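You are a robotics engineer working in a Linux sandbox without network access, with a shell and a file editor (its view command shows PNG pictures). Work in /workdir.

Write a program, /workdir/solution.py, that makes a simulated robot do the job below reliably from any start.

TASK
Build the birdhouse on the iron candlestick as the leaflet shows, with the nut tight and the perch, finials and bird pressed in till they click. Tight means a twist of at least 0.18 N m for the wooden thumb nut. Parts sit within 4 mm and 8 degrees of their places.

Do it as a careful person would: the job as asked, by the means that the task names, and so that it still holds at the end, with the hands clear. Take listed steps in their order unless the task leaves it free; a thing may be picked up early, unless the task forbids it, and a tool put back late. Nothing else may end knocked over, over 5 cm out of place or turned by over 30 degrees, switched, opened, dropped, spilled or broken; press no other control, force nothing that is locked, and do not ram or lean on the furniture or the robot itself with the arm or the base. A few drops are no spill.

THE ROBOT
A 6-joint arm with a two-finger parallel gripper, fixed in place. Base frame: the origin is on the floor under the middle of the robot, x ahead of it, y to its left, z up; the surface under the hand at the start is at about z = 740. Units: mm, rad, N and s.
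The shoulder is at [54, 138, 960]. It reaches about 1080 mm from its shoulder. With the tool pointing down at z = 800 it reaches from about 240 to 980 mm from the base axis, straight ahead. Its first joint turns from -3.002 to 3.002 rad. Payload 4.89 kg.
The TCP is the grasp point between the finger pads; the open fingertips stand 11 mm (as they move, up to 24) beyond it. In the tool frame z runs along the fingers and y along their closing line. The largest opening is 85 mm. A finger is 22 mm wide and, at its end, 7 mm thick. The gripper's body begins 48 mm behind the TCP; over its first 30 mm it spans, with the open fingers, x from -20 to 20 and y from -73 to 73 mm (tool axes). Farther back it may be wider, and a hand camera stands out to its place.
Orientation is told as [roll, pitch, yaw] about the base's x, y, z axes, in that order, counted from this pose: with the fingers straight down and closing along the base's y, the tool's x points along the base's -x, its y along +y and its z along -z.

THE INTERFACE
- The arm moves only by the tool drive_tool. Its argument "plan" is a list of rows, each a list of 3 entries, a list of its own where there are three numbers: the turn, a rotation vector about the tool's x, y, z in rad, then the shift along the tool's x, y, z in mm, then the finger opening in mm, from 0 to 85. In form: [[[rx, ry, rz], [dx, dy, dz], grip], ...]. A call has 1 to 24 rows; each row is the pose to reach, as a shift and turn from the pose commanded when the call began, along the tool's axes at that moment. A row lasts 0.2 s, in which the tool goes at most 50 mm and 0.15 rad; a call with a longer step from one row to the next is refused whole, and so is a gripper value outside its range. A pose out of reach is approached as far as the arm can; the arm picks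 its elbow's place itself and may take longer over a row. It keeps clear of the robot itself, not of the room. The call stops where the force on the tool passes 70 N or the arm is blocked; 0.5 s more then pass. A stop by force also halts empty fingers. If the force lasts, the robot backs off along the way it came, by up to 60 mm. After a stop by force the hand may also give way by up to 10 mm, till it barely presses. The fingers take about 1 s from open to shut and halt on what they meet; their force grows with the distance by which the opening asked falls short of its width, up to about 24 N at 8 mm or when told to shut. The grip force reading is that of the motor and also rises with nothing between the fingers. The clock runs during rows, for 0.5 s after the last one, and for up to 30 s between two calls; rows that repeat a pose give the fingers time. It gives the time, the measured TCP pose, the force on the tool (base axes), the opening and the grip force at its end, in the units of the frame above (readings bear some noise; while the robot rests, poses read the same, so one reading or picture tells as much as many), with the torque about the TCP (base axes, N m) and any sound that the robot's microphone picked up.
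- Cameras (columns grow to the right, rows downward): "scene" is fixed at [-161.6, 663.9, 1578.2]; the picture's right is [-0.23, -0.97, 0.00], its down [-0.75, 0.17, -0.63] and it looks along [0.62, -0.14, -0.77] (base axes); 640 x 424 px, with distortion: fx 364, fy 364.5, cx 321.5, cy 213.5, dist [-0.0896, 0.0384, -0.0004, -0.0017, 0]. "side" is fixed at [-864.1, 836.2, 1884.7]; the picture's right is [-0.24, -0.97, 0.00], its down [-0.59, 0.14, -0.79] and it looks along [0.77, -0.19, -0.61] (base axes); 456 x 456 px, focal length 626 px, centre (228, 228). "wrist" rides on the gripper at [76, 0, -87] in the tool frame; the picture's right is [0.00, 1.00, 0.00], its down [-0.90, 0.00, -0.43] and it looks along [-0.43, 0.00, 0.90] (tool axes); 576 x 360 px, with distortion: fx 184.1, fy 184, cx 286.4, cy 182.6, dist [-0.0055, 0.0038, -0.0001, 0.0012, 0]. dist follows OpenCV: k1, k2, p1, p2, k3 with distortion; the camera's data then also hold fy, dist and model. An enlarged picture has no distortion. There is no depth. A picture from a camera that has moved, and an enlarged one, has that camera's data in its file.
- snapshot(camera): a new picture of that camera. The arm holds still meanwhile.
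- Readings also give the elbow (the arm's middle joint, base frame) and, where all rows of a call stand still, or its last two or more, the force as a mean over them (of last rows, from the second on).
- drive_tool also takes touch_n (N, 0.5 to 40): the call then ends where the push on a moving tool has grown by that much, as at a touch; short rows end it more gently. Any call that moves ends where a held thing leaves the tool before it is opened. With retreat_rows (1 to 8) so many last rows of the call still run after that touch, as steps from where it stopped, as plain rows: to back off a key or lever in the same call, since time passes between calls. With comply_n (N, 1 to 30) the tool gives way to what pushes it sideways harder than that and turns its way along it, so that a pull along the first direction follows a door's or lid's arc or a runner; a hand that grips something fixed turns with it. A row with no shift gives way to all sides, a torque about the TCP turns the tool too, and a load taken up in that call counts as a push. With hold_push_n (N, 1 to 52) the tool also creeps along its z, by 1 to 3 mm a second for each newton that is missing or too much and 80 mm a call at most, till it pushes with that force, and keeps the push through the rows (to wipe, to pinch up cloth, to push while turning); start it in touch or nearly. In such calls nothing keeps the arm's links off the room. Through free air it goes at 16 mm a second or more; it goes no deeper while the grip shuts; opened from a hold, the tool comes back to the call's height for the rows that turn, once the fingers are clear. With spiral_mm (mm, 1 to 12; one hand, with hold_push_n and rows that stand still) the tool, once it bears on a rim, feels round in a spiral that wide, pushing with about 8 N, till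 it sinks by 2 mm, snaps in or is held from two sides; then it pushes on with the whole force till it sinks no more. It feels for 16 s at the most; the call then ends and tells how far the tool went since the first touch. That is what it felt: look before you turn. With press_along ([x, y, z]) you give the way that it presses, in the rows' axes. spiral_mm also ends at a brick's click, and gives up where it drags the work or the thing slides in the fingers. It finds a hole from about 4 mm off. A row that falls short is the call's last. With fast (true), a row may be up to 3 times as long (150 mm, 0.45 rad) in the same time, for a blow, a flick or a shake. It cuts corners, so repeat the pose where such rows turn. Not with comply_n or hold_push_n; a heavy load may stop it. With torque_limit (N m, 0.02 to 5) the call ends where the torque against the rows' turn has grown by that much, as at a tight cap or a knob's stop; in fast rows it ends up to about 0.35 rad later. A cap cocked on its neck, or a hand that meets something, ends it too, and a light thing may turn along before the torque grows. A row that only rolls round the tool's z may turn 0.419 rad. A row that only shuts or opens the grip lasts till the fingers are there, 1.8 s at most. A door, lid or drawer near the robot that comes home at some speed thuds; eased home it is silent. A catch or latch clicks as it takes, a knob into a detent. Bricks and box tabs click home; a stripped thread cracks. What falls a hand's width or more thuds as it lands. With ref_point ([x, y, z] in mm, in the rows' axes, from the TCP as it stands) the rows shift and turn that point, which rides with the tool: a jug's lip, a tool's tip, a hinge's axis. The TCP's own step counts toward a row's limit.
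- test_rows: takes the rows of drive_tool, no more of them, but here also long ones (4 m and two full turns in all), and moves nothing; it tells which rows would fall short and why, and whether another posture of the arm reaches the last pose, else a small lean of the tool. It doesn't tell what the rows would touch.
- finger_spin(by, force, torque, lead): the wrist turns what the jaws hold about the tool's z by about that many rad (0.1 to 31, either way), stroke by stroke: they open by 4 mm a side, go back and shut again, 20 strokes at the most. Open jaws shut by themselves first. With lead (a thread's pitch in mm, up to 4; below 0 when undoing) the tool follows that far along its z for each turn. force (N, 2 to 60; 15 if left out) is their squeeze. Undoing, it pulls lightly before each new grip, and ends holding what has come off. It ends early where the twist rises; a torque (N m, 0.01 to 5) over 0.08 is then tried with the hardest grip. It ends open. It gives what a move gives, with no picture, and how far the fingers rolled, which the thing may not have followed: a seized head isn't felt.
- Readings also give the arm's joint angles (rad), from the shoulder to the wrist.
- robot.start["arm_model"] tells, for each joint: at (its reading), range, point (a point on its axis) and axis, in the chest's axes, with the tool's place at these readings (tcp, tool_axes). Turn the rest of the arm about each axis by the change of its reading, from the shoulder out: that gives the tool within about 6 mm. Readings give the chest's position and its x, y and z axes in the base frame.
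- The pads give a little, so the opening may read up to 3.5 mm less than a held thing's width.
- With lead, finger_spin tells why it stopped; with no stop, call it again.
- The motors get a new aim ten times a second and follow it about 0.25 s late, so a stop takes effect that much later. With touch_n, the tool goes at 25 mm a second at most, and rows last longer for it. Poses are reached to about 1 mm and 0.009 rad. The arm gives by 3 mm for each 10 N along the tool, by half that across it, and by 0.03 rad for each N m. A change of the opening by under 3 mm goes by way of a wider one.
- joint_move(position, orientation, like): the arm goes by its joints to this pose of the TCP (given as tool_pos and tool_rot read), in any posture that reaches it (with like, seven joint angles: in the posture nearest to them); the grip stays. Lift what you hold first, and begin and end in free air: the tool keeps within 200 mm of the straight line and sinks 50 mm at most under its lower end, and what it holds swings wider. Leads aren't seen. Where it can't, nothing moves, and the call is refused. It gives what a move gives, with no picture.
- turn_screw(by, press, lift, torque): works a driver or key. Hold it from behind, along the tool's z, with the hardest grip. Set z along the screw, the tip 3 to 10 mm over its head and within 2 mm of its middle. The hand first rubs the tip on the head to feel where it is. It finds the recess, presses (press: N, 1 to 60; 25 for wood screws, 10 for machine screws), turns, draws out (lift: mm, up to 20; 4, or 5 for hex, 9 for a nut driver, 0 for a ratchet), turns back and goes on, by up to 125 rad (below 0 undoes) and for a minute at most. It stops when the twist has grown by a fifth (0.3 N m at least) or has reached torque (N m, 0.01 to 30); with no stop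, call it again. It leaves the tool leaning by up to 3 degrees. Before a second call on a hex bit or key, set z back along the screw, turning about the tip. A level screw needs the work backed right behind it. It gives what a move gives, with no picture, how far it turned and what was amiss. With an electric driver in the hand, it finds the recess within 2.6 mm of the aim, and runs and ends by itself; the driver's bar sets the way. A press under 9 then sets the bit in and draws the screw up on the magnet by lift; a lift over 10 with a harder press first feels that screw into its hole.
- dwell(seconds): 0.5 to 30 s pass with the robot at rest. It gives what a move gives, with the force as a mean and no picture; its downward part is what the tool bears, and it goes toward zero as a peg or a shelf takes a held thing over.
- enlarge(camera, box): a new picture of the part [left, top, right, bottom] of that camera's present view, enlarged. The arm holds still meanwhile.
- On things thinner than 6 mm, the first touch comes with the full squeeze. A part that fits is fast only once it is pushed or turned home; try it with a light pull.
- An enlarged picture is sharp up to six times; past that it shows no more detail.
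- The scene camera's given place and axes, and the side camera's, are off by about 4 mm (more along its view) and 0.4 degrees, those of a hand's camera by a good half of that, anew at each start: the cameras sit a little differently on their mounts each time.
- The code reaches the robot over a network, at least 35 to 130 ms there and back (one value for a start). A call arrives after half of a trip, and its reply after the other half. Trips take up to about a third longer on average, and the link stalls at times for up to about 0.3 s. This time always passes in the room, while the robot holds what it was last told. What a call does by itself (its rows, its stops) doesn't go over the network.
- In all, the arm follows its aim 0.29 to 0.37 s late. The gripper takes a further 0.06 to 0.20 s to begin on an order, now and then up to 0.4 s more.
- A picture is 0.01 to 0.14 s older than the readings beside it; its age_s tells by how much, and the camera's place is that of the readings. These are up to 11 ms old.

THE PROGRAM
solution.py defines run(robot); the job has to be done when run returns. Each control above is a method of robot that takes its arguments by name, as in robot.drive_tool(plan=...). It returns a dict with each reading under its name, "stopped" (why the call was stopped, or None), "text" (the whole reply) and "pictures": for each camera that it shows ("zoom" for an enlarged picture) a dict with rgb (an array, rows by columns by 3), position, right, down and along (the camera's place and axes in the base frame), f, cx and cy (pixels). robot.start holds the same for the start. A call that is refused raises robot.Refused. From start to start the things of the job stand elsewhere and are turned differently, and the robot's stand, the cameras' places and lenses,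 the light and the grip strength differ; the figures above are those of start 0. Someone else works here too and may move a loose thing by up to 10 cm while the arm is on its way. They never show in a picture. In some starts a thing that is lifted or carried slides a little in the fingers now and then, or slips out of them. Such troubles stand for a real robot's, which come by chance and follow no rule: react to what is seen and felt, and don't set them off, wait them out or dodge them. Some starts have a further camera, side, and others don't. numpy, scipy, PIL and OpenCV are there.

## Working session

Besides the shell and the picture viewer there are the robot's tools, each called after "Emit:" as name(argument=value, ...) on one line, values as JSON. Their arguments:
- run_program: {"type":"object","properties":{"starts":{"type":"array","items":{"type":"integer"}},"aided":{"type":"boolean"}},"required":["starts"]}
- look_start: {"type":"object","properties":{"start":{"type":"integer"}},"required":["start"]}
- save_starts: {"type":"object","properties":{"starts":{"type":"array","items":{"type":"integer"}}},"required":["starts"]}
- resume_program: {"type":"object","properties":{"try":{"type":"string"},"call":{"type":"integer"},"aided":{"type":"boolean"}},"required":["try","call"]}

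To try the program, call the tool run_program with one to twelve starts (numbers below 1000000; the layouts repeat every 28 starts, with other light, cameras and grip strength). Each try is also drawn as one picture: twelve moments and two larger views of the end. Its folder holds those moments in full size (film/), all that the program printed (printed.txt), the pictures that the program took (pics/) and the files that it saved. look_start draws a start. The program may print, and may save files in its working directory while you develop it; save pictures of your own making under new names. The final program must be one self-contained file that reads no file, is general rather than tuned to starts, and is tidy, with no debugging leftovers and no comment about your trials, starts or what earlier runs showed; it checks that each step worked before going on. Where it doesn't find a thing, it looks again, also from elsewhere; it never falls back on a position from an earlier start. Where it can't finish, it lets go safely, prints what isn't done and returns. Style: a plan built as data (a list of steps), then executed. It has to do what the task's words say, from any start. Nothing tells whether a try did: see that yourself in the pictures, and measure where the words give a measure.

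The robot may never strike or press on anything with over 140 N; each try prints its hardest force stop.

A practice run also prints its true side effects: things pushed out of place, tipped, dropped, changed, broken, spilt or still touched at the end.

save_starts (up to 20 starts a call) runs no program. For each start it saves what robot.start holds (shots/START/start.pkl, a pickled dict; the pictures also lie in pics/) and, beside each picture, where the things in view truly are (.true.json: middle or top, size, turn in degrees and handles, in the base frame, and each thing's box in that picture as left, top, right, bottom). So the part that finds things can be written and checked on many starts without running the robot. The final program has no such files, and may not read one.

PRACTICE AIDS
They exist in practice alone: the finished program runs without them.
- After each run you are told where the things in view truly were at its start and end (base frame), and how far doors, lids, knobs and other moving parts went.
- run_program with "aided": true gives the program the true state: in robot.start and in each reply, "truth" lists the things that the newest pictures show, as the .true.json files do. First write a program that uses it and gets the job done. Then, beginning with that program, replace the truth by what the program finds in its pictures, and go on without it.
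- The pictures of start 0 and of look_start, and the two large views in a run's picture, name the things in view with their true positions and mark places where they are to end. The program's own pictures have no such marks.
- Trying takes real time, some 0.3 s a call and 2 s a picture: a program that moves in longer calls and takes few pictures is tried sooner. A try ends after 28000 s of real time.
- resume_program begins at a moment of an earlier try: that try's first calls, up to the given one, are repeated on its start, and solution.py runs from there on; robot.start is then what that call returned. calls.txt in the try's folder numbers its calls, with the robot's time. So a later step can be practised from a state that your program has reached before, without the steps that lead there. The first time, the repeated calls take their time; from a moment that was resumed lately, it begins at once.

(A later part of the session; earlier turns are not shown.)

```bash
cd /workdir; sed -n 308,464p src/e_plan.py; cat /tmp/j3.py; cat dev/off.py
```

```text
                tool = pose @ turn("x", lean) @ same @ grasp.tool
                askew = spot is NUT_SPOT and (tool.R[2, 2] > -0.998 or math.dist(tool.p[:2], pose.p[:2]) > 2.5)
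                ways.append(Stance(math.inf if askew else posture_cost(tool) + abs(lean) / 5, turn("x", lean), same))
        best = Stance(math.inf)
        for way in sorted(ways, key=lambda w: w.cost):
            if way.cost < best.cost - 0.1:
                standing = Thing(part.name, part.shape, pose @ way.lean @ way.same)
                way.cost += self.crowding(standing, self.way_out(spot, way.lean) * (spot.depth + 4),
                                          standing.pose @ grasp.tool, grasp.width, grasp.opening(gap), least)
                best = min(best, way, key=lambda w: w.cost)
        return best

    def stations(self, part):
        """Vacant spots where a part can stand while the hand changes its grasp: slots first, then the table."""
        kin = next((kin for kin in (GABLES, (PERCH, FINIAL, BIRD)) if part.shape in kin), [part.shape])
        spots = [HOMES[name] for group in GROUPS for name, shape, _ in group[1:] if shape in kin]
        spots += [step.spot for step in PLAN if step.shape in kin and kin is GABLES]
        yaws = [180] if kin is GABLES else range(60, 360, 60) if part.shape is BIRD else []
        spots += [replace(spot, pose=spot.pose @ at(yaw=yaw)) for spot in spots for yaw in yaws]
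        place = self.free_place(part)
        return [s for s in spots if self.is_vacant(s, part)] + [
            Spot(None, at(*place, yaw) @ rest) for rest in rests(part.shape) for yaw in range(0, 360, 45)]

    def is_vacant(self, spot, part=None):
        return all(math.dist(t.pose.p, self.pose_of(spot).p) > 10 for t in self.others(part) if t.name != spot.base)

    def is_supported(self, part, motion):
        """Whether a part could lie where a motion takes it: on something and not inside it."""
        moved = part.moved(motion)
        height = moved.corners()[:, 2].min() - self.table
        return (height > -5 and buried(moved.pose @ part.shape.inner, self.others(part), self.table).mean() < 0.3
                and min(height, self.space([part], motion, 6)) < 6)

    def sits_in(self, part, spot):
        shift, angle = misplacement(part, self.pose_of(spot))
        return shift < 3.5 and angle < 7

    def spot_of(self, part, spots):
        """The spot that a part stands in, if any; only a likeness of it, if the part does not sit as it should."""
        for spot in spots:
            local = self.pose_of(spot).inverse() @ part.pose
            if math.hypot(*local.p[:2]) < 9 and -6 < local.p[2] < spot.depth and local.R[2, 2] > 0.85:
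                return spot if self.sits_in(part, spot) else replace(spot, play=0)
        return None

    def source(self, part):
        """The spot that a part is in, just as it stands."""
        return replace(self.spots.get(part.name) or Spot(None, None), base=None, pose=part.pose)

    def next_move(self, part, goal, gap=APPROACH_GAP, least=1.5):
        """The first move of the cheapest chain that takes a part to its goal, by way of stations if need be."""
        stance = functools.cache(functools.partial(self.stance, part))

        def best_move(here, there, limit):
            best = Move(limit)
            for grasp in itertools.takewhile(lambda g: g.cost < best.cost - 0.1, grasps_of(part.shape)):
                pick = stance(here, grasp, gap, least)
                cost = grasp.cost + pick.cost + MISS_COST * self.misses[part.name, grasp]
                if cost < best.cost:
                    cost += stance(there, grasp, RELEASE_GAP, least).cost
                    best = min(best, Move(cost, grasp, grasp.opening(gap), pick, there), key=lambda move: move.cost)
            return best

        reached, waiting = {self.source(part): (0.0, None)}, [goal, *self.stations(part)]
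        while reached:
            here = min(reached, key=lambda spot: reached[spot][0])
            total, first = reached.pop(here)
            if here is goal:
                return first
            waiting = [spot for spot in waiting if spot is not here]
            for there in waiting:
                base = total + (0 if there is goal else SLOT_COST if there.base else TABLE_COST)
                move = best_move(here, there, min(reached.get(s, [math.inf])[0] for s in (there, goal)) - base)
                if move.grasp:
                    reached[there] = (base + move.cost, first or move)
        return None

    def rough_move(self, part):
        """A move that takes hold of a loose part anyhow, only to lay it down where there is more room."""
        centre, points, grasps = part.pose @ part.shape.centre, part.pose @ part.shape.points, []
        for yaw, aside in itertools.product(range(0, 180, 12), both(0, 4, 8)):
            frame = at(*centre, yaw) @ at(aside)
            band = frame.inverse() @ points
            band = band[abs(band[:, 0]) < 11]
            low, high = band[:, 1].min(), band[:, 1].max()
            left, right = (band[abs(band[:, 1] - side) < 1, 0] for side in (low, high))
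            skew = max(0, left.min() - right.max(), right.min() - left.max()) / (high - low)
            if high - low < 78 and skew < 0.6:
                tips = frame @ [(0, (low + high) / 2, band[:, 2].min() + up) for up in (2.5, 4)]
                grasps += low_pinches(tips, Z, frame.R[:, 1], high - low, cost=8 * skew + abs(aside) / 4)
        costs = [grasp.cost + posture_cost(grasp.tool) for grasp in grasps]
        for gap, grasp in itertools.product((14, 6), [grasps[i] for i in np.argsort(costs) if costs[i] < math.inf]):
            if self.crowding(part, Z * 12, grasp.tool, grasp.width, grasp.opening(gap), 1) < math.inf:
                grasp = replace(grasp, tool=part.pose.inverse() @ grasp.tool)
                return Move(0, grasp, grasp.opening(gap), Stance(0, Pose(), Pose()))
        return None

    def pressing(self, things, points, way):
        """The handiest tool pose with the shut fingertips on one of the points of some things, to drag them a way."""
        touches = [touch for yaw in range(0, 180, 20)
                   for touch in low_pinches(points, Z, at(yaw=yaw) @ Y, 1, both(0, 30, 45, 58))]
        others = self.others(*things)
        costs = [touch.cost + posture_cost(touch.tool) + posture_cost(touch.tool.moved(way)) for touch in touches]
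        for tool in (touches[i].tool for i in np.argsort(costs) if costs[i] < math.inf):
            if (all(self.room(tool.moved(way * share), 1, others, 3) >= 3 for share in (0, 1, 0.5, 0.25, 0.75))
                    and self.room(tool.moved(Z * 4), 1, things, 1.5) >= 1.5
                    and self.room(back_off(tool.moved(Z * 6), 40), 1, self.others(), 5) >= 5):
                return tool
        return None

    def nearer(self, rack):
        """How to drag a rack a little towards the robot: the tool's pose and its way."""
        side = -np.sign(rack.pose.R[:, 1] @ outward(rack.pose.p))
        for way in (rack.pose.R[:, 1] * side * length for length in (42, 30, 18)):
            tool = self.pressing(self.group(rack), [rack.pose @ (0, 10 * side, rack.shape.high[2])], way)
            if tool and self.space(self.group(rack), Pose(way), 5) >= 5:
                return tool, way
        return None

    def into_the_open(self, part):
        """How to drag a loose part to where there is more room round it and the hand reaches it more easily."""
        area, centre = ConvexHull(self.area).equations, part.pose @ part.shape.centre

        def merit(way):
            outside = max(0, (area @ np.r_[(centre + way)[:2], 1]).max())
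            return (self.space([part], Pose(way), 50) - max(0, polar(centre + way)[0] - 780) / 3 - outside / 2
                    - np.linalg.norm(way) / 20)

        points = [centre, *sorted(part.pose @ part.shape.inner, key=lambda p: math.dist(p[:2], centre[:2]))[4::9]]
        columns = [point + np.arange(0, 60, 0.5)[:, None] * Z for point in points]
        tops = [top for column in columns for top in column[part.shape.depths(part.pose.inverse() @ column) < 0][-1:]]
        touching, ways = min(0, self.space([part], Pose(Z * 2), 1)), []
        for heading in (at(yaw=yaw) @ X for yaw in range(0, 360, 20)):
            free = itertools.takewhile(lambda d: self.space([part], Pose(heading * d + Z * 2), 1) > touching - 0.5,
                                       range(5, 165, 5))
            ways += [heading * length for length in free if length % 20 == 0]
        for way in sorted(ways, key=merit, reverse=True)[:25]:
            tool = self.pressing([part], tops, way)
            if tool:
                return tool, way
        return None

    def route(self, start, goal, opening, obstacles, load):
        """The way from one tool pose to another, in legs: out of a cramped place if need be, up, across and down."""
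        def room(pose, far=25):
            return self.room(pose, opening, obstacles, far, load)

        spare, legs = arch(start, goal, room)
        if spare < -6:
            out, back = way_up(start, room), way_up(goal, room)
            better, middle = arch(out[-1], back[-1], room)
            legs = [out[1:], *middle, back[-2::-1]] if better > spare else legs
        if not legs:
            raise Trouble("there is no clear way for the hand")
        return legs


exec(open('/workdir/dev/off.py').read())
import glob
def mk(st):
    b=Builder.__new__(Builder); b.scene=scene_of(st); b.held=None; b.lost=None; return b
R='/workdir/runs/034_start123/'
for n in (421,443):
    f=[x for x in (f'{R}w{k:04d}.pkl' for k in (n,n-1,n+1)) if _os.path.exists(x)][0]
    v,th,st=load_w(f); b=mk(st); T=b.scene.things
    print(f[-9:], 'bare', [round(b.match([T['gable rack']],[v],ON_TABLE,r)[0],2) for r in (3,8,14)],
      'col', [round(v.coloured([T[g]], b.obstacles()),2) for g in('front gable','back gable')],
      'each', [round(b.match([T[g]],[v],(2,2,1,2,2,2),3)[0],2) for g in('front gable','back gable')])
# calibration scores
for f in sorted(glob.glob(R+'w00*.pkl'))[:11]:
    v,th,st=load_w(f)
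    if 'floor' in th and v.rgb.shape[1]<1000:
        st['area']=None; b=mk(st); fl=b.scene.things['floor']
        print(f[-9:], [round(b.match([fl],[v],(10,10,5,.6,.6,3),r)[0],2) for r in (14,8,20)])
import glob,sys,pickle
sys.path.insert(0,'/workdir')
for f in sorted(glob.glob('/workdir/src/*.py'))+['/workdir/dev/harness.py']: exec(compile(open(f).read(),f,'exec'))
from mont import mont
def load(path):
    D=pickle.load(open(path,'rb'))
    return {k:[View(r,f,c,Pose(*cam),hand_at(Pose(*h),85)) for r,f,c,cam,h in vs] for k,vs in D.items()}
def old(p):
    T=Pose(*p['tool']); return View(p['rgb'],p['f'],(p['cx']-.5,p['cy']-.5),T@CAMERA_MOUNT,hand_at(T,p['w']))

class _B: pass
SHAPES = {n: s for g in GROUPS for n, s, p in g}
def load_w(path):
    rgb, f, c, cam, h, opening, st = pickle.load(open(path, 'rb'))
    view = View(rgb, f, c, Pose(*cam), hand_at(Pose(*h), opening))
    things = {n: Thing(n, SHAPES[n], Pose(*p)) for n, p in st['W'].items()}
    return view, things, st
def scene_of(st):
    sc = Scene(st['table']); sc.things = {n: Thing(n, SHAPES[n], Pose(*p)) for n, p in st['W'].items()}
    sc.spots = {n: s and Spot(s[0], Pose(*s[1]), *s[2:]) for n, s in st['spots'].items()}
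    sc.area = st['area']
    return sc
```

```bash
cd /workdir; cat src/a_geometry.py src/b_kit.py
```

```text
"""Builds the birdhouse on the iron candlestick, as its leaflet shows.

Lengths are in mm and forces in N. Angles are in degrees, except for joint angles and rotation vectors.
"""
import collections
import functools
import itertools
import math
from dataclasses import dataclass, replace

import cv2
import numpy as np
from scipy.spatial import ConvexHull
from scipy.spatial.transform import Rotation


class Trouble(Exception):
    """Something did not work, and may be tried again."""


class Failure(Exception):
    """The job cannot be finished."""


# ---------------------------------------------------------------- poses and shapes

class Pose:
    """A rigid placement. pose @ pose composes; pose @ points places the points."""

    def __init__(self, p=(0, 0, 0), R=np.eye(3)):
        self.p, self.R = np.array(p, float), np.array(R, float)

    def __matmul__(self, other):
        if isinstance(other, Pose):
            return Pose(self.R @ other.p + self.p, self.R @ other.R)
        return np.asarray(other, float) @ self.R.T + self.p

    def inverse(self):
        back = np.linalg.inv(self.R)
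        return Pose(-back @ self.p, back)

    def moved(self, shift):
        return Pose(self.p + shift, self.R)

    def rotvec(self):
        return Rotation.from_matrix(self.R).as_rotvec()

    def angle(self):
        return math.degrees(np.linalg.norm(self.rotvec()))

    def yaw(self):
        return math.degrees(math.atan2(self.R[1, 0], self.R[0, 0]))

    def towards(self, other, share):
        step = self.inverse() @ other
        return self @ twist(np.r_[step.p, step.rotvec()] * share)


def twist(x):
    return Pose(x[:3], Rotation.from_rotvec(x[3:]).as_matrix())


def turn(axis, degrees):
    return Pose(R=Rotation.from_euler(axis, degrees, degrees=True).as_matrix())


def about(frame, motion):
    """A motion that is given in a frame, in the base frame."""
    return frame @ motion @ frame.inverse()


def at(x=0.0, y=0.0, z=0.0, yaw=0.0):
    return Pose((x, y, z), turn("z", yaw).R)


X, Y, Z = np.eye(3)
DOWN = Pose(R=np.diag([-1.0, 1.0, -1.0]))


def box(x0, x1, y0, y1, z0, z1):
    return np.array(list(itertools.product((x0, x1), (y0, y1), (z0, z1))), float)


def plate(outline, y0, y1):
    """An (x, z) outline, drawn out along y."""
    return np.array([(x, y, z) for x, z in outline for y in (y0, y1)], float)


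def lathe(*profile, sides=20):
    """A (radius, z) profile, turned round z."""
    a = np.arange(sides) * 2 * np.pi / sides
    return np.concatenate([np.c_[r * np.cos(a), r * np.sin(a), np.full(sides, z)] for r, z in profile])


def egg(x, z, length, width, height, pitch=0.0):
    ball = lathe(*[(math.sin(u), math.cos(u)) for u in np.linspace(0.1, np.pi - 0.1, 10)], sides=16)
    return at(x, 0, z) @ turn("y", -pitch) @ (ball[:, [2, 0, 1]] * [length, width, height])


def slot(x, y, length, width):
    """The rim of a slot in the plane z = 0, with that plane's normal."""
    corners = [(-1, -1), (1, -1), (1, 1), (-1, 1)]
    return np.array([(x + i * length / 2, y + j * width / 2, 0) for i, j in corners]), Z


def bore(pose, radius):
    """The rim of a round hole in the xy plane of a pose, with that plane's normal."""
    return pose @ lathe((radius, 0)), pose.R[:, 2]


class Shape:
    """A union of convex solids, with the rims of its holes and points along all its edges."""

    def __init__(self, solids, rims=(), colour=None, step=2.5):
        self.solids, self.colour, self.planes, edges = solids, colour, [], []
        for points in solids:
            hull = ConvexHull(points)
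            normal, corner = hull.equations[:, :3], hull.simplices
            self.planes.append(np.unique(hull.equations.round(5), axis=0))
            i, k = np.nonzero(hull.neighbors > np.arange(len(normal))[:, None])
            j = hull.neighbors[i, k]
            rows = np.c_[points[corner[i, (k + 1) % 3]], points[corner[i, (k + 2) % 3]], normal[i], normal[j]]
            edges.append(rows[(normal[i] * normal[j]).sum(1) < 0.99999])
        edges += [np.c_[loop, np.roll(loop, -1, 0), np.tile(n, (len(loop), 2))] for loop, n in rims]
        start, end, left, right = np.split(np.concatenate(edges), 4, axis=1)
        length = np.linalg.norm(end - start, axis=1)
        count = np.maximum(1, np.round(length / step)).astype(int)
        e = np.repeat(np.arange(len(count)), count)
        along = (np.arange(len(e)) - np.repeat(np.cumsum(count) - count, count) + 0.5) / count[e]
        self.points = start[e] + along[:, None] * (end - start)[e]
        self.tangent = ((end - start) / length[:, None])[e]
        self.weight = np.minimum(1, (length / count)[e] / step)
        self.left, self.right = left[e], right[e]
        bend = (self.left * self.right).sum(1)
        self.sharp = (bend < 0.8) | (bend > 0.999999)
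        self.corners = np.concatenate(solids)
        self.low, self.high = self.corners.min(0), self.corners.max(0)
        self.middle, self.radius = (self.low + self.high) / 2, np.linalg.norm(self.high - self.low) / 2

    def inner(self):
        """Points spread evenly through the shape."""
        points = np.random.default_rng(0).uniform(self.low, self.high, (3000, 3))
        return points[self.depths(points) < -1.5][:60]

    def centre(self):
        """The centre of mass."""
        points = np.random.default_rng(0).uniform(self.low, self.high, (20000, 3))
        return points[self.depths(points) < 0].mean(0)

    def depths(self, points):
        """How far outside each point lies."""
        return np.min([(points @ planes[:, :3].T + planes[:, 3]).max(1) for planes in self.planes], axis=0)

    def hides(self, points, eye, margin):
        """Which points lie behind this shape, grown by the margin, as seen from the eye."""
        hidden = np.zeros(len(points), bool)
        ray = points - eye
        aside = np.linalg.norm(np.cross(ray, self.middle - eye), axis=1)
        near = np.nonzero(aside < (self.radius + 3) * np.linalg.norm(ray, axis=1))[0]
        for planes in self.planes if len(near) else ():
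            a = points[near] @ planes[:, :3].T + planes[:, 3] - margin
            b = planes[:, :3] @ eye + planes[:, 3] - margin
            cut = a / np.where(a == b, 1e-9, a - b)
            enter = np.where((a > 0) & (b <= 0), cut, 0).max(1)
            leave = np.where((a <= 0) & (b > 0), cut, 1).min(1)
            hidden[near] |= (enter < leave) & ~((a > 0) & (b > 0)).any(1)
        return hidden

    def outline(self, eye):
        """The edge points that show from the eye."""
        ray = eye - self.points
        a, b = (ray * self.left).sum(1) > 0, (ray * self.right).sum(1) > 0
        shown = np.nonzero((a != b) | (self.sharp & a & b))[0]
        return shown[~self.hides(self.points[shown], eye, -0.15)]

    def distance(self, points, far):
        """How near the nearest of the points is, up to far."""
        points = points[((points > self.low - far) & (points < self.high + far)).all(1)]
        return self.depths(points).min(initial=far)


@dataclass(eq=False)
class Thing:
    name: str
    shape: Shape
    pose: Pose

    def moved(self, motion):
        return Thing(self.name, self.shape, motion @ self.pose)

    def middle(self):
        return self.pose @ self.shape.middle

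    def corners(self):
        return self.pose @ self.shape.corners

    def gap(self, other, far):
        """The room between two things, up to far."""
        if np.linalg.norm(self.middle() - other.middle()) > self.shape.radius + other.shape.radius + far:
            return far
        relative = self.pose.inverse() @ other.pose
        return min(self.shape.distance(relative @ other.shape.points, far),
                   other.shape.distance(relative.inverse() @ self.shape.points, far))


# ---------------------------------------------------------------- the kit

GABLE_Y, WALL_X, PICKET_Y, PICKET_XS = 42.0, 40.0, -94.0, (19.0, -19.0, 41.0, -41.0, 63.0, -63.0)
PERCH_Z, PEAK_Z, RIDGE_Z, FINIAL_Y = 41.0, 122.0, 92.0, 50.0
TABLE_Z, SEAT_Z, STUD_Z = 740.0, 86.7, 95.0
PEG = lathe((4, 0), (4, -11), sides=12)


def gable(*rims):
    """Origin: the middle of the lower edge. The cleats that guide the walls are on the +y side."""
    cleats = [plate([(x + s * 3.5, 1), (x + s * 11.5, 1), (x + s * 11.5, 61.6), (x + s * 6.5, 61.6),
                     (x + s * 3.5, 56)], 6.01, 11) for x in (-WALL_X, WALL_X) for s in (-1, 1)]
    board = plate([(-52, 0), (52, 0), (52, 70), (0, PEAK_Z), (-52, 70)], -6, 6)
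    shape = Shape([board, box(-25, 25, -6, 6, -11, -0.01), *cleats], rims, "red")
    shape.inner = np.array([(x, y, z) for x, y, z in shape.inner if z > 62 or (abs(x) < 27 and z > 0)])
    return shape


CANDLESTICK = Shape([box(-62, 62, -62, 62, 0, 8.7), lathe((46, 8.71), (46, 14), (12, 30), sides=32),
                     lathe((36, 68), (36, 74.7), sides=32), box(-10.9, 10.9, -10.9, 10.9, 74.71, 84.1),
                     lathe((4, 84.11), (4, STUD_Z), sides=12)], colour="black")
FLOOR_SLOTS = [slot(0, 0, 24.8, 24.8), slot(0, GABLE_Y, 53.5, 15), slot(0, -GABLE_Y, 53.5, 15),
               *[slot(x, PICKET_Y, 17.4, 9.1) for x in PICKET_XS]]
FLOOR = Shape([box(-76, 76, -104.5, 60.5, -12, 0), box(-20, 20, -71.5, -55, 0.01, 15)],
              FLOOR_SLOTS + [(loop - 12 * Z, -Z) for loop, _ in FLOOR_SLOTS[:3]], "green")
NUT = Shape([lathe((16.9, 0.7), (16.6, 16.8), sides=32)], [bore(at(z=0.7) @ turn("x", 180), 4.3)], "brown")
BACK_GABLE = gable()
FRONT_GABLE = gable(bore(at(0, -6, 74.7) @ turn("x", 90), 15), bore(at(0, 6, 74.7) @ turn("x", -90), 15),
                    bore(at(0, -6, PERCH_Z) @ turn("x", 90), 6))
GABLES = (BACK_GABLE, FRONT_GABLE)
WALL = Shape([box(-35.3, 35.3, -3, 3, 0, 77)], colour="red")
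PICKET = Shape([plate([(-7, 0), (7, 0), (7, 43), (0, 52), (-7, 43)], -3, 3)], colour="white")
ROOF = Shape([box(-9.55, 9.55, -64, 64, 68, RIDGE_Z),
              *[plate([(s * 0.01, 65.6), (s * 65.6, 0), (s * 69.4, 3.8), (s * 3.8, 69.4)], -64, 64) for s in (-1, 1)]],
             [bore(at(0, y, RIDGE_Z), 5.8) for y in (-FINIAL_Y, 0, FINIAL_Y)], "grey")
FINIAL = Shape([lathe((8.1, 0.01), (8.1, 3.7), (5, 6.6)), lathe((5, 6.61), (8.5, 11.8), (8.5, 21.6), (2.8, 28.4)),
                lathe((2.8, 28.41), (0.65, 34.5)), PEG], colour="white")
PERCH = Shape([lathe((6.6, 0.01), (6.6, 2.6), (5, 5.3)), lathe((5, 5.31), (5, 28.6)),
               lathe((5, 28.61), (8, 30), (8, 36.4), (4.5, 39.6), (1, 40)), PEG], colour="pine")
BIRD = Shape([egg(1.7, 20.8, 20, 11.5, 11.5, 14.3), egg(15.9, 33.6, 8, 8, 8), egg(-20.5, 24.1, 13.5, 4, 3.6, -19.5),
              lathe((6.8, 0.01), (6.8, 3)), lathe((2.5, 3.01), (2.5, 12), sides=12), PEG], colour="blue")
LEAFLET = Shape([np.array([(x, y, z) for x in (-211, 211) for y, z in ((0, 0), (149, 263), (191, 0))])], colour="white")


def holder(length, width, height, rims):
    return Shape([box(-length / 2, length / 2, -width / 2, width / 2, 0, height)],
                 [(loop + Z * height, normal) for loop, normal in rims])


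PICKET_ROWS = list(itertools.product((-24, 24), (-50, 0, 50)))
GABLE_RACK = holder(270, 60, 19.5, [slot(x, 0, 53.5, 15) for x in (-72, 72)])
WALL_RACK = holder(210, 54, 20, [slot(x, 0, 74, 9.1) for x in (-54, 54)])
PICKET_RACK = holder(90, 150, 18, [slot(x, y, 17.4, 9.1) for x, y in PICKET_ROWS])
TRAY = holder(90, 150, 21.5, [bore(at(x, y), 5.8) for x in (-24, 24) for y in (-40, 40)])
HOLDERS = (GABLE_RACK, WALL_RACK, PICKET_RACK, TRAY)

# What stands together on the table: (name, shape, pose), the thing that carries the others first.
GROUPS = [
    [("gable rack", GABLE_RACK, at()), ("front gable", FRONT_GABLE, at(72, 0, 19.6)),
     ("back gable", BACK_GABLE, at(-72, 0, 19.6))],
    [("wall rack", WALL_RACK, at()), ("wall 1", WALL, at(-54, 0, 5.6)), ("wall 2", WALL, at(54, 0, 5.6))],
    [("leaflet", LEAFLET, at())],
    [("floor", FLOOR, at(z=12))],
    [("candlestick", CANDLESTICK, at())],
    [("roof", ROOF, at())],
    [("picket rack", PICKET_RACK, at()),
     *[(f"picket {i + 1}", PICKET, at(x, y, 7)) for i, (x, y) in enumerate(PICKET_ROWS)]],
    [("tray", TRAY, at()), ("perch", PERCH, at(-24, -40, 22)), ("finial 1", FINIAL, at(24, -40, 22)),
     ("finial 2", FINIAL, at(-24, 40, 22)), ("bird", BIRD, at(24, 40, 22, 90))],
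    [("nut", NUT, at())],
]

# The motions that leave a part as it was.
ROUND, HALF_TURNS = [at(yaw=a) for a in range(0, 360, 30)], [at(), at(yaw=180)]
SYMMETRIES = collections.defaultdict(lambda: [at()], {
    CANDLESTICK: ROUND[::3], PICKET: HALF_TURNS, ROOF: HALF_TURNS, NUT: ROUND, FINIAL: ROUND, PERCH: ROUND,
    WALL: HALF_TURNS + [at(z=77) @ turn(axis, 180) for axis in "xy"]})


def squared(shape, pose):
    """The same pose; for a round part that is not upright, with its y axis level."""
    if SYMMETRIES[shape] is not ROUND or abs(pose.R[2, 2]) > 0.98:
        return pose
    return pose @ at(yaw=math.degrees(math.atan2(pose.R[2, 1], pose.R[2, 0])))


def misplacement(thing, goal):
    """How far a thing's middle is from where it would be in the goal pose, and by how much it is turned."""
    errors = [(goal @ same).inverse() @ thing.pose for same in SYMMETRIES[thing.shape]]
    error = min(errors, key=Pose.angle)
    angle = math.degrees(math.acos(min(1, error.R[2, 2]))) if SYMMETRIES[thing.shape] is ROUND else error.angle()
    return math.dist(error @ thing.shape.middle, thing.shape.middle), angle


@functools.cache
def rests(shape):
    """The poses in which a part can rest on the plane z = 0 with its centre over the origin, the lowest first."""
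    planes, poses = ConvexHull(shape.corners).equations, []
    heights = -(planes[:, :3] @ shape.centre + planes[:, 3])
    for height, down in zip(np.sort(heights), planes[np.argsort(heights), :3]):
        foot = shape.corners[(shape.corners - shape.centre) @ down > height - 0.5] - shape.centre
        lying = Pose(R=Rotation.align_vectors([-Z], [down])[0].as_matrix())
        stable = ConvexHull((lying @ foot)[:, :2]).equations[:, 2].max() < -0.06 * height
        if stable and all((pose @ same).R[2] @ down > -0.9 for pose in poses for same in SYMMETRIES[shape]):
            lying = squared(shape, lying)
            poses.append(lying.moved(Z * height - lying @ shape.centre))
    return poses


# ---------------------------------------------------------------- the robot's build

SHOULDER = np.array([60.0, 0.0, 960.0])
UPPER_ARM, FOREARM, WRIST_SIDE, WRIST_OUT, WRIST_TO_TCP = 425.0, 392.0, 134.0, 100.0, 242.0
JOINT_LOW, JOINT_HIGH = np.array([(-2.9, -1.6, 0, -1.1, 0.35, -2.98), (2.9, 1.9, 2.8, 4.68, 2.79, 2.98)])
CAMERA_MOUNT = at(75.6, 0, -87.5) @ turn("y", -25.5) @ turn("z", 90)


def fingertip(opening):
    """How far the fingertips stand beyond the TCP."""
    return math.sqrt(57.15 ** 2 - (opening / 2 - 5.6) ** 2) - 32.9


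def pads(opening):
    tip = fingertip(opening)
    half = [(11, tip - 37.5), (11, tip - 4), (9.8, tip - 1.2), (7, tip)]
    outline = [(s * x, z) for x, z in half for s in (-1, 1)]
    return [plate(outline, s * opening / 2, s * (opening / 2 + 6.6)) for s in (-1, 1)]


@functools.cache
def hand_shape(opening):
    """The gripper and its camera in the tool frame."""
    def link(half_width, side, *joints, radius=6.5):
        return np.array([(x, side * (y + radius * math.cos(a)), z + radius * math.sin(a)) for y, z in joints
                         for a in np.arange(8) * np.pi / 4 for x in (-half_width, half_width)])

    inner, tip = opening / 2, fingertip(opening)
    swing = math.asin((inner - 5.6) / 57.15) - 0.70
    knuckle = (30.6 + 31.8 * math.cos(swing + 0.13), -83.4 - 31.8 * math.sin(swing + 0.13))
    solids = [lathe((38, -78), (42, -150), (42, -200), sides=12), box(-20, 20, -38, 38, -78, -62),
              box(-56, -38, -17, 17, -135, -70), CAMERA_MOUNT @ box(-19, 19, -19, 19, -32, -8), *pads(opening)]
    for side in (-1, 1):
        backing = [(x, side * (inner + y), tip - z) for x in (-7.5, 7.5)
                   for y, z in ((6.6, 5.7), (11.4, 5.9), (13.2, 9), (13.4, 45), (6.6, 45))]
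        solids += [np.array(backing), link(7.5, side, (inner + 7.8, tip - 42), (inner + 25.7, tip - 51)),
                   link(19.5, side, (inner + 7.8, tip - 45), (12.7, -77)),
                   link(13.5, side, (inner + 25.7, tip - 51), knuckle, (30.6, -83.4))]
    return Shape(solids, step=4)


def hand_at(tool, opening):
    return Thing("hand", hand_shape(round(min(85, max(1, opening)))), tool)


def joints_for(tool):
    """The six joint angles for a tool pose, and how much farther the arm could stretch."""
    axis = tool.R[:, 2]
    wrist = tool.p - WRIST_TO_TCP * axis - SHOULDER
    pan = math.atan2(wrist[1], wrist[0]) - math.asin(WRIST_SIDE / max(WRIST_SIDE, math.hypot(*wrist[:2])))
    out, side = np.array([math.cos(pan), math.sin(pan), 0]), np.array([-math.sin(pan), math.cos(pan), 0])
    link = np.cross(axis, side)
    bend = math.atan2(np.linalg.norm(link), axis @ side)
    link /= np.linalg.norm(link) + 1e-12
    x, z = (wrist - WRIST_OUT * link) @ out, (wrist - WRIST_OUT * link)[2]
    elbow = math.acos(np.clip((x * x + z * z - UPPER_ARM ** 2 - FOREARM ** 2) / (2 * UPPER_ARM * FOREARM), -1, 1))
    lift = math.atan2(x, z) - math.atan2(FOREARM * math.sin(elbow), UPPER_ARM + FOREARM * math.cos(elbow))
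    pitch = lift + elbow + math.atan2(link[2], link @ out)
    roll = math.atan2(link @ tool.R[:, 1], -link @ tool.R[:, 0])
    return np.array([pan, lift, elbow, pitch, bend, roll]), UPPER_ARM + FOREARM - math.hypot(x, z)


def arm_at(joints):
    """The tool pose for six joint angles, and points along the wrist and the forearm."""
    pan, lift, elbow, pitch, bend, roll = joints
    out, side = np.array([math.cos(pan), math.sin(pan), 0]), np.array([-math.sin(pan), math.cos(pan), 0])
    fore = math.sin(lift + elbow) * out + math.cos(lift + elbow) * Z
    end = SHOULDER + UPPER_ARM * (math.sin(lift) * out + math.cos(lift) * Z) + FOREARM * fore
    link = math.cos(pitch - lift - elbow) * out + math.sin(pitch - lift - elbow) * Z
    wrist = end + WRIST_SIDE * side + WRIST_OUT * link
    axis = math.cos(bend) * side + math.sin(bend) * np.cross(side, link)
    x = -math.cos(roll) * link - math.sin(roll) * np.cross(axis, link)
    points = [wrist, wrist - WRIST_OUT * link, end + WRIST_SIDE / 2 * side, *[end - 80 * k * fore for k in range(4)]]
    return Pose(wrist + WRIST_TO_TCP * axis, np.c_[x, np.cross(axis, x), axis]), np.array(points)


def reachable(tool, spare=3.0):
    joints, slack = joints_for(tool)
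    return slack >= spare and ((JOINT_LOW <= joints) & (joints <= JOINT_HIGH)).all()


def polar(point):
    """Radius and bearing of a point about the arm's base."""
    x, y = np.asarray(point)[:2] - SHOULDER[:2]
    return math.hypot(x, y), math.degrees(math.atan2(y, x))
```

```bash
cd /workdir; cat src/c_vision.py
```

```text
# ---------------------------------------------------------------- seeing

# log(red / green), log(blue / green) and log brightness: of the table's wood, and of each colour against the wood.
WOOD = (0.27, -0.39, 4.6)
TONES = {"green": (-0.39, 0.05, 0.0), "black": (-0.16, 0.27, -0.8), "brown": (0.07, 0.05, -0.35),
         "grey": (-0.23, 0.32, -0.1), "red": (0.73, 0.19, -0.6), "white": (-0.15, 0.21, 0.25),
         "pine": (0.02, -0.03, 0.1), "blue": (-0.6, 0.65, 0.05), "wood": (0, 0, 0)}


class View:
    """An undistorted picture with its camera's pose, and the hand as it stood."""

    def __init__(self, rgb, focal, centre, camera, hand):
        self.rgb, self.focal, self.centre, self.camera, self.hand = rgb, focal, np.array(centre), camera, hand

    def smooth(self):
        return cv2.GaussianBlur(self.rgb.astype(np.float32), (0, 0), 0.7)

    def pixels(self, local):
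        return local[..., :2] / np.maximum(local[..., 2:], 1) * self.focal + self.centre

    def project(self, points):
        return self.pixels(self.camera.inverse() @ points)

    def contains(self, pixels):
        return ((pixels > 2) & (pixels < np.array(self.rgb.shape[1::-1]) - 3)).all(-1)

    def in_sight(self, points, others, owner=None):
        """Which points lie in the picture with nothing before them but the thing that they belong to."""
        local = self.camera.inverse() @ points
        seen = self.contains(self.pixels(local)) & (local[:, 2] > 20)
        for other in (self.hand, *others):
            if other.name != owner:
                back, margin = other.pose.inverse(), 1 if other is self.hand and owner != "fingers" else -0.8
                seen[seen] = ~other.shape.hides(back @ points[seen], back @ self.camera.p, margin)
        return seen

    def shown(self, thing, others):
        """The edge points of a thing that are in sight."""
        index = thing.shape.outline(thing.pose.inverse() @ self.camera.p)
        return index[self.in_sight(thing.pose @ thing.shape.points[index], others, thing.name)]

    def tones(self):
        red, green, blue = np.moveaxis(np.log(self.smooth + 6), 2, 0)
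        tones = np.stack([red - green, blue - green, (red + green + blue) / 3], axis=2)
        some = tones[::4, ::4]
        wooden = (abs(some - WOOD) < (0.15, 0.2, 0.8)).all(2)
        off_middle = np.linalg.norm(np.argwhere(wooden) - np.array(wooden.shape) / 2, axis=1)
        wood = some[wooden][np.argsort(off_middle)[:wooden.size // 8]]
        return tones - np.float32(np.median(wood, axis=0) if len(wood) > wooden.size // 12 else WOOD)

    def likeness(self, colour, known=()):
        """How well each pixel fits a colour, from 0 to 1; 0 where a known thing accounts for that colour."""
        tone = np.float32(TONES[colour])
        doubt = np.float32([0.06 + 0.2 * np.hypot(*tone[:2])] * 2 + [0.4])
        likeness = np.exp(-(((self.tones - tone) / doubt) ** 2).sum(2) / 2)
        if colour == "white":
            likeness[self.smooth.min(2) > 225] = 1
        for thing in (t for t in known if t.shape.colour == colour):
            for solid in thing.shape.solids:
                grown = solid + np.sign(solid - solid.mean(0)) * (6 if thing.shape is LEAFLET else 0)
                likeness[self.patch(self.camera.inverse() @ thing.pose @ grown)] = 0
        return likeness

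    def coloured(self, things, others):
        """How well the picture shows the colours of the things where they are thought to be."""
        values = []
        for thing in (t for t in things if t.shape.colour):
            points = thing.pose @ thing.shape.inner
            points = points[self.in_sight(points, [*things, *others], thing.name)]
            values += list(lookup(self.likeness(thing.shape.colour), self.project(points)))
        return np.mean(np.minimum(1, 4 * np.array(values))) if values else 0.8

    def edge_maps(self):
        """For each of eight directions, how clearly an edge runs that way through each pixel."""
        fine = self.smooth - cv2.GaussianBlur(self.smooth, (0, 0), 2.5)
        dx, dy = (cv2.Sobel(fine, -1, *order, scale=0.25) for order in ((1, 0), (0, 1)))
        xx, yy, xy = (dx * dx).sum(2), (dy * dy).sum(2), (dx * dy).sum(2)
        strength, across = (xx + yy) / (xx + yy + 50), np.arctan2(2 * xy, xx - yy) / 2
        return [strength * np.sin(across - k * math.pi / 8) ** 12 for k in range(8)]

    def patch(self, local):
        """The rows and columns of the pixels that a convex solid covers; its corners are in the camera's frame."""
        mask = np.zeros(self.rgb.shape[:2], np.uint8)
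        front, back = local[local[:, 2] > 10], local[local[:, 2] <= 10, None]
        if len(front):
            cuts = front + (back - front) * ((front[:, 2:] - 10) / (front[:, 2:] - back[..., 2:]))
            cv2.fillConvexPoly(mask, cv2.convexHull(np.int32(self.pixels(np.vstack([front, *cuts])).round())), 1)
        return np.nonzero(mask)

    def depth_map(self, things):
        """How far from the camera's plane the nearest of the things lies at each pixel."""
        depth = np.full(self.rgb.shape[:2], 1e4, np.float32)
        for thing in things:
            placed = self.camera.inverse() @ thing.pose
            for solid, planes in zip(thing.shape.solids, thing.shape.planes):
                rows, columns = self.patch(placed @ solid)
                normals = planes[:, :3] @ placed.R.T
                offsets = planes[:, 3] - normals @ placed.p
                rays = np.c_[(np.c_[columns, rows] - self.centre) / self.focal, np.ones(len(rows))]
                entry = offsets[offsets > 0] / np.maximum(1e-3, -rays @ normals[offsets > 0].T)
                depth[rows, columns] = np.minimum(depth[rows, columns], entry.max(1, initial=0))
        return depth


def lookup(image, pixels, *layer):
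    """The values of an image at the nearest pixels, 0 outside it."""
    column, row = np.moveaxis(np.rint(pixels).astype(int), -1, 0)
    inside = (column >= 0) & (row >= 0) & (column < image.shape[-1]) & (row < image.shape[-2])
    return image[(*layer, row * inside, column * inside)] * inside


def layer_of(directions):
    """Which of the edge maps answers to each direction in the picture."""
    return np.rint(np.arctan2(directions[..., 1], directions[..., 0]) * 8 / np.pi).astype(int) % 8


def sample(image, pixels):
    pixels = pixels.astype(np.float32)
    return cv2.remap(image, pixels[..., 0], pixels[..., 1], cv2.INTER_LINEAR, borderMode=cv2.BORDER_REPLICATE)


class Slack:
    """A small motion that is sought. The spread is the doubt about it, along and about the axes of a frame."""

    def __init__(self, spread):
        self.pose, self.stiffness = Pose(), np.r_[spread[:3], np.radians(spread[3:])] ** -2.0


class Edges:
    """The edge points of some things that show in a view, paired with edges of the picture.

    The things move by each of the slacks in turn: {slack: the frame that it is given in}.
    """

    def __init__(self, view, things, others, slacks):
        picks = [(thing, view.shown(thing, [*others, *things])) for thing in things]
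        self.view, self.slacks = view, slacks
        self.points = np.concatenate([t.pose @ t.shape.points[i] for t, i in picks])
        self.tangent = np.concatenate([t.shape.tangent[i] @ t.pose.R.T for t, i in picks])
        self.length = np.concatenate([t.shape.weight[i] for t, i in picks])

    def to_camera(self):
        motion = self.view.camera.inverse()
        for slack, frame in reversed(self.slacks.items()):
            motion = motion @ about(frame, slack.pose)
        return motion

    def pair(self, reach):
        """Finds the likeliest edge of the picture across each point, within about reach."""
        view, to_camera = self.view, self.to_camera()
        local = to_camera @ self.points
        pixels, self.scale = view.pixels(local), view.focal / local[:, 2]
        along = view.pixels(local + self.tangent @ to_camera.R.T) - pixels
        size = np.linalg.norm(along, axis=1) + 1e-9
        along /= size[:, None]
        self.normal = along[:, ::-1] * [-1, 1]
        self.expected = self.length * np.minimum(1, size / self.scale)
        span = int(max(3, reach * np.median(self.scale))) + 2
        steps = np.arange(-span, span + 1)
        grid = pixels[:, None] + steps[None, :, None] * self.normal[:, None]
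        profile = sum(sample(view.smooth, grid + k * along[:, None]) for k in (-2, 0, 2)) / 3
        slope = np.linalg.norm(profile[:, 2:] - profile[:, :-2], axis=2)
        before, middle, after = slope[:, :-2], slope[:, 1:-1], slope[:, 2:]
        strength = middle * ((middle >= before) & (middle > after))
        offset = steps[2:-2] + np.clip((before - after) / np.minimum(before - 2 * middle + after, -1e-6), -1, 1) / 2
        merit = strength ** 2.5 / (strength ** 2 + 64) * np.exp(-2 * (offset / span) ** 2)
        best = np.arange(len(merit)), merit.argmax(1)
        self.found = pixels + offset[best][:, None] * self.normal
        self.weight = self.expected * strength[best] ** 2 / (strength[best] ** 2 + 25)

    def misfit(self):
        """How far each point lies from its edge in pixels, and how that changes with the slacks."""
        local = self.to_camera() @ self.points
        error = ((self.view.pixels(local) - self.found) * self.normal).sum(1)
        pull = np.c_[self.normal, -(self.normal * local[:, :2]).sum(1) / local[:, 2]] * self.scale[:, None]
        frames = [frame.inverse() @ self.view.camera for frame in self.slacks.values()]
        return error, np.hstack([np.c_[pull @ f.R.T, np.cross(f @ local, pull @ f.R.T)] for f in frames])

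    def borne_out(self):
        """The share of the edges that the picture confirms, the rarer direction counting as much as the other."""
        near = abs(self.misfit()[0]) < np.maximum(1, 0.5 * self.scale)
        found, expected = (np.linalg.det(self.normal.T * w @ self.normal) for w in (self.weight * near, self.expected))
        return math.sqrt(max(0, found) / (expected + 1e-6))


def adjust(sights, reach):
    """Takes up the slacks of some edges till they lie on those of the pictures. Returns the share borne out."""
    sights = [edges for edges in sights if len(edges.points) > 5]
    if not sights:
        return 0.0
    slacks = list(dict.fromkeys(slack for edges in sights for slack in edges.slacks))
    columns = [np.concatenate([6 * slacks.index(slack) + np.arange(6) for slack in e.slacks]) for e in sights]
    stiffness = np.concatenate([slack.stiffness for slack in slacks])
    x = np.zeros(len(stiffness))
    for width in [*np.geomspace(reach, 0.7, 3 + round(2.5 * math.log(reach / 0.7))), 0.7]:
        for edges in sights:
            edges.pair(width)
        for _ in range(3):
            matrix, vector = np.diag(stiffness), -stiffness * x
            for edges, index in zip(sights, columns):
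                error, jacobian = edges.misfit()
                soft = np.maximum(0.6, width * edges.scale / 4)
                weighted = jacobian.T * (edges.weight / (1 + (error / soft) ** 2) ** 2 / (2 * soft) ** 2)
                matrix[np.ix_(index, index)] += weighted @ jacobian
                vector[index] -= weighted @ error
            x += np.linalg.solve(matrix, vector)
            for slack, taken in zip(slacks, x.reshape(-1, 6)):
                slack.pose = twist(taken)
    return np.average([edges.borne_out() for edges in sights], weights=[len(edges.points) for edges in sights])


ON_TABLE = (20, 20, 0.3, 0.1, 0.1, 10)
ROUGHLY_ON_TABLE = (20, 20, 3, 0.5, 0.5, 10)
WRIST_SEAT = (3, 3, 3, 0.3, 0.3, 0.3)
FIXED_SEAT = (4, 4, 6, 0.5, 0.5, 0.5)


def fit(things, views, others, frame, spread, reach):
    """Moves things as one body till their edges lie on those in the views. Returns the motion and how well they do."""
    slack = Slack(spread)
    quality = adjust([Edges(view, things, others, {slack: frame}) for view in views], reach)
    return about(frame, slack.pose), quality


class Clues:
    """What a view shows of some things that are sought, once the known things are accounted for."""

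    def __init__(self, view, sought, known, table):
        self.view, self.depth = view, view.depth_map([view.hand, *known])
        self.scale = view.focal / (view.camera.p[2] - table)
        self.colours = {t.shape.colour: view.likeness(t.shape.colour, known) for t in sought if t.shape.colour}
        unexplained = np.ones_like(self.depth)
        for thing in known:
            for point in thing.pose @ thing.shape.points[view.shown(thing, known)]:
                cv2.circle(unexplained, np.int32(view.project(point).round()), 2, 0, -1)
        unexplained *= cv2.erode(self.depth, np.ones((7, 7))) > 140
        blots = [np.ones((2 * round(reach * max(1, self.scale)) + 1,) * 2) for reach in (1, 2, 5)]
        edges = np.array([sum(cv2.dilate(m * unexplained, blot) for blot in blots) / 3 for m in view.edge_maps])
        self.edges = edges - 0.6 * edges.mean(0)

    def place(self, points):
        """The pixels of points, and which of them are in sight."""
        local = self.view.camera.inverse() @ points
        pixels = self.view.pixels(local)
        return pixels, local[..., 2] < lookup(self.depth, pixels) + 2


def buried(points, things, table):
    """Which points lie well inside one of the things or under the table's top."""
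    inside = points[..., 2] < table - 2
    for thing in things:
        local = thing.pose.inverse() @ points
        near = ((local > thing.shape.low) & (local < thing.shape.high)).all(-1)
        inside[near] |= thing.shape.depths(local[near]) < -2
    return inside


class Hunt:
    """Looks for things that move as one body, by how well the colours and edges of some views suit them.

    A trial is a row of six: where the anchor, a point inside the largest thing, goes, and the turn about it.
    """

    def __init__(self, things, views, known, table):
        self.clues, self.known, self.table = [Clues(view, things, known, table) for view in views], known, table
        self.random, self.painted = np.random.default_rng(0), [t for t in things if t.shape.colour]
        key = self.key = max(self.painted, key=lambda t: t.shape.radius)
        self.anchor = key.pose @ min(key.shape.inner, key=lambda point: math.dist(point, key.shape.middle))
        self.step = np.clip(key.shape.radius / 8, 4, 16)
        edges = np.concatenate([np.c_[t.pose @ t.shape.points - self.anchor, t.shape.tangent @ t.pose.R.T,
                                      t.shape.left @ t.pose.R.T, t.shape.right @ t.pose.R.T, t.shape.sharp]
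                                for t in things])
        share = np.concatenate([t.shape.weight * (1 if t.shape.colour else 0.3) for t in things])
        self.edges = np.split(self.random.choice(edges, 400, p=share / share.sum()), [3, 6, 9, 12], 1)

    def rate(self, trials, with_edges):
        spin, spots = Rotation.from_rotvec(-trials[:, 3:]).as_matrix(), trials[:, None, :3]
        inner = {thing: spots + (thing.pose @ thing.shape.inner - self.anchor) @ spin for thing in self.painted}
        colour, edge = np.zeros((2, 2, len(trials)))
        for clues, thing in itertools.product(self.clues, self.painted):
            pixels, seen = clues.place(inner[thing])
            colour += (lookup(clues.colours[thing.shape.colour], pixels) * seen).sum(1), seen.sum(1) + 10
        score = colour[0] / colour[1] * (buried(inner[self.key][:, :20], self.known, self.table).mean(1) < 0.33)
        if not with_edges:
            return score
        points, tangent, left, right = (vectors @ spin for vectors in self.edges[:4])
        points += spots
        for clues in self.clues:
            a, b = (np.einsum("ijk,ijk->ij", clues.view.camera.p - points, side) > 0 for side in (left, right))
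            pixels, seen = clues.place(points)
            seen &= (a != b) | ((self.edges[4].T > 0) & a & b)
            layer = layer_of(clues.view.project(points + tangent) - pixels)
            edge += (lookup(clues.edges, pixels, layer) * seen).sum(1), seen.sum(1) + 10
        return np.sqrt(score) * edge[0] / edge[1]

    def best(self, trials, count, apart=0.0, with_edges=True):
        """The best trials, so many steps apart."""
        scores = [self.rate(chunk, with_edges) for chunk in np.array_split(trials, 1 + len(trials) // 500)]
        trials, chosen = trials[np.argsort(-np.concatenate(scores))], []
        turns = Rotation.from_rotvec(trials[:, 3:]).as_quat()
        while apart and len(trials) and len(chosen) < count:
            chosen.append(trials[0])
            keep = ((abs(trials - trials[0])[:, :3].max(1) > apart * self.step)
                    | (abs(turns @ turns[0]) < math.cos(math.radians(apart * 5))))
            trials, turns = trials[keep], turns[keep]
        return np.array(chosen or trials[:count])

    def improve(self, trials, freedom, scatters, count):
        """Scatters the best trials again and again, along and about the axes that are free."""
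        for scatter in scatters:
            trials = self.best(trials, 60, 1 + 2 * scatter)
            more = np.tile(trials, (30, 1))
            noise = self.random.normal(0, scatter, more.shape) * freedom * np.repeat([self.step, 0.17], 3)
            turns = Rotation.from_rotvec(noise[:, 3:]) * Rotation.from_rotvec(more[:, 3:])
            trials = np.r_[trials, np.c_[more[:, :3] + noise[:, :3], turns.as_rotvec()]]
        return self.best(trials, count, 2)

    def motions(self, trials):
        return [twist(trial) @ Pose(-self.anchor) for trial in trials]

    def among(self, motions):
        """The likeliest of some motions."""
        return self.motions(self.best(np.array([np.r_[m @ self.anchor, m.rotvec()] for m in motions]), 16, 0.6))

    @staticmethod
    def grid(region, heights, step):
        middle, radius = region
        steps = np.arange(-radius, radius, step)
        points = np.stack(np.meshgrid(steps, steps, heights), axis=-1).reshape(-1, 3)
        return points[np.hypot(*points.T[:2]) < radius] + [middle[0], middle[1], 0]

    def on_table(self, region):
        """The likeliest motions that slide and turn the things over a round region of the table: (middle, radius)."""
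        clues, spots = self.clues[0], self.grid(region, self.anchor[2:], self.step)
        colour, size = clues.colours[self.key.shape.colour], (round(4 * self.key.shape.radius * clues.scale),) * 2
        contrast = (colour - cv2.blur(colour, size)) * (cv2.blur(clues.view.likeness("wood"), size) > 0.05)
        pixels, seen = clues.place(spots)
        merit = seen * lookup(contrast, pixels)
        spots = spots[np.argsort(-merit)[:min(1500, (merit > 0.15).sum())]]
        if not len(spots):
            return []
        turned = [np.c_[spots, np.tile(yaw * Z, (len(spots), 1))] for yaw in np.radians(range(0, 360, 10))]
        trials = np.concatenate([self.best(group, 800, with_edges=False) for group in turned])
        return self.motions(self.improve(trials, (1, 1, 0, 0, 0, 1), (0.7, 0.4, 0.2), 10))

    def anywhere(self, region, top):
        """The likeliest motions that leave a single part in any attitude over a round region, up to a height."""
        shape, step, random, count = self.key.shape, self.step, self.random, 5000
        spots = self.grid(region, np.arange(self.table + 3, top, 1.5 * step), 1.5 * step)
        spots, trials = spots[~buried(spots, self.known, self.table)], []
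        merit = np.zeros(len(spots))
        for clues in self.clues:
            width = shape.radius * clues.scale
            clue = (cv2.GaussianBlur(clues.colours[shape.colour], (0, 0), width / 6)
                    * cv2.GaussianBlur(clues.edges.max(0), (0, 0), width / 3))
            pixels, seen = clues.place(spots)
            merit += np.log(np.where(seen, lookup(clue, pixels) + 0.01, 0.04))
        spots, own = spots[np.argsort(-merit)[:5000]], Rotation.from_matrix(self.key.pose.R)
        lying = Rotation.from_matrix([rest.R for rest in rests(shape)]) * own.inv()
        while len(spots) and len(trials) < 6:
            near = np.linalg.norm(spots - spots[0], axis=1) < shape.radius
            yaws = Rotation.from_rotvec(random.uniform(0, 2 * np.pi, (count, 1)) * Z)
            turns = np.r_[(yaws * lying[random.integers(len(lying), size=count)]).as_rotvec(),
                          Rotation.from_quat(random.normal(size=(count, 4))).as_rotvec()]
            places = random.choice(spots[near][:40], 2 * count) + random.normal(0, step / 2, (2 * count, 3))
            trials.append(self.best(np.c_[places, turns], 2000, with_edges=False))
            spots = spots[~near]
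        flips = own * Rotation.from_euler("xy", list(itertools.product((0, 180), range(0, 360, 15))), True) * own.inv()
        trials = [np.c_[np.tile(trial[:3], (len(flips), 1)), (Rotation.from_rotvec(trial[3:]) * flips).as_rotvec()]
                  for trial in self.improve(np.concatenate(trials), 1, (1, 0.7, 0.5), 12)]
        return self.motions(self.improve(np.concatenate(trials), 1, (0.8, 0.6, 0.4, 0.3, 0.2), 30))


def calibrate(groups, views, finger_view, fingers, far_views, reach):
    """Makes the things on the table, the views of the hand's camera and the far views of the fixed one agree.

    Corrects them all, and returns the correction to the seat of the hand's camera.
    """
    mount, fixed = Slack(WRIST_SEAT), Slack(FIXED_SEAT)
    table = Slack((0.01, 0.01, 3, 0.001, 0.001, 0.001))
    cameras = {view: {mount: view.camera, Slack((0.2, 0.2, 0.2, 0.03, 0.03, 0.03)): view.camera}
               for view in (*views, finger_view)} | {view: {fixed: view.camera} for view in far_views}
    places = [{Slack((10, 10, 0.1, 0.05, 0.05, 3)): group[0].pose, table: Pose()} for group in groups]
    kit = [thing for group in groups for thing in group]
    adjust([Edges(finger_view, [fingers], [], cameras[finger_view]),
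            *[Edges(view, group, kit, place | cameras[view]) for view in (*views, *far_views)
              for group, place in zip(groups, places)]], reach)
    for group, place in zip(groups, places):
        for thing, (slack, frame) in itertools.product(group, place.items()):
            thing.pose = about(frame, slack.pose) @ thing.pose
    for view in cameras:
        view.camera = view.camera @ (fixed if view in far_views else mount).pose.inverse()
    return mount.pose.inverse()


def take_aim(view, things):
    """Corrects the pose of the fixed camera's view, by things whose places are known. Returns how well they fit."""
    edges, random, trials = Edges(view, things, [], {}), np.random.default_rng(0), np.zeros((1, 6))
    some = random.choice(len(edges.points), 500, p=edges.length / edges.length.sum())
    local = view.camera.inverse() @ edges.points[some]
    layer = layer_of(view.pixels(local + edges.tangent[some] @ view.camera.R) - view.pixels(local))
    for scatter, blur, count in (1.3, 2, 30000), (0.4, 1.5, 6000), (0.2, 1, 6000), (0.1, 0.7, 6000):
        maps = np.array([cv2.GaussianBlur(edge_map, (0, 0), blur) for edge_map in view.edge_maps])
        noise = random.normal(0, scatter, (count, 6)) * Slack(FIXED_SEAT).stiffness ** -0.5
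        trials = np.r_[trials, random.choice(trials, count) + noise]
        scores = [lookup(maps, view.pixels(local + x[..., :3] + np.cross(x[..., 3:], local)), layer).mean(1)
                  for x in np.array_split(trials[:, None], 50)]
        trials = trials[np.argsort(-np.concatenate(scores))[:40]]
    view.camera = view.camera @ twist(trials[0]).inverse()
    motion, quality = fit(things, [view], [], view.camera, FIXED_SEAT, 2)
    view.camera = motion.inverse() @ view.camera
    return quality
```

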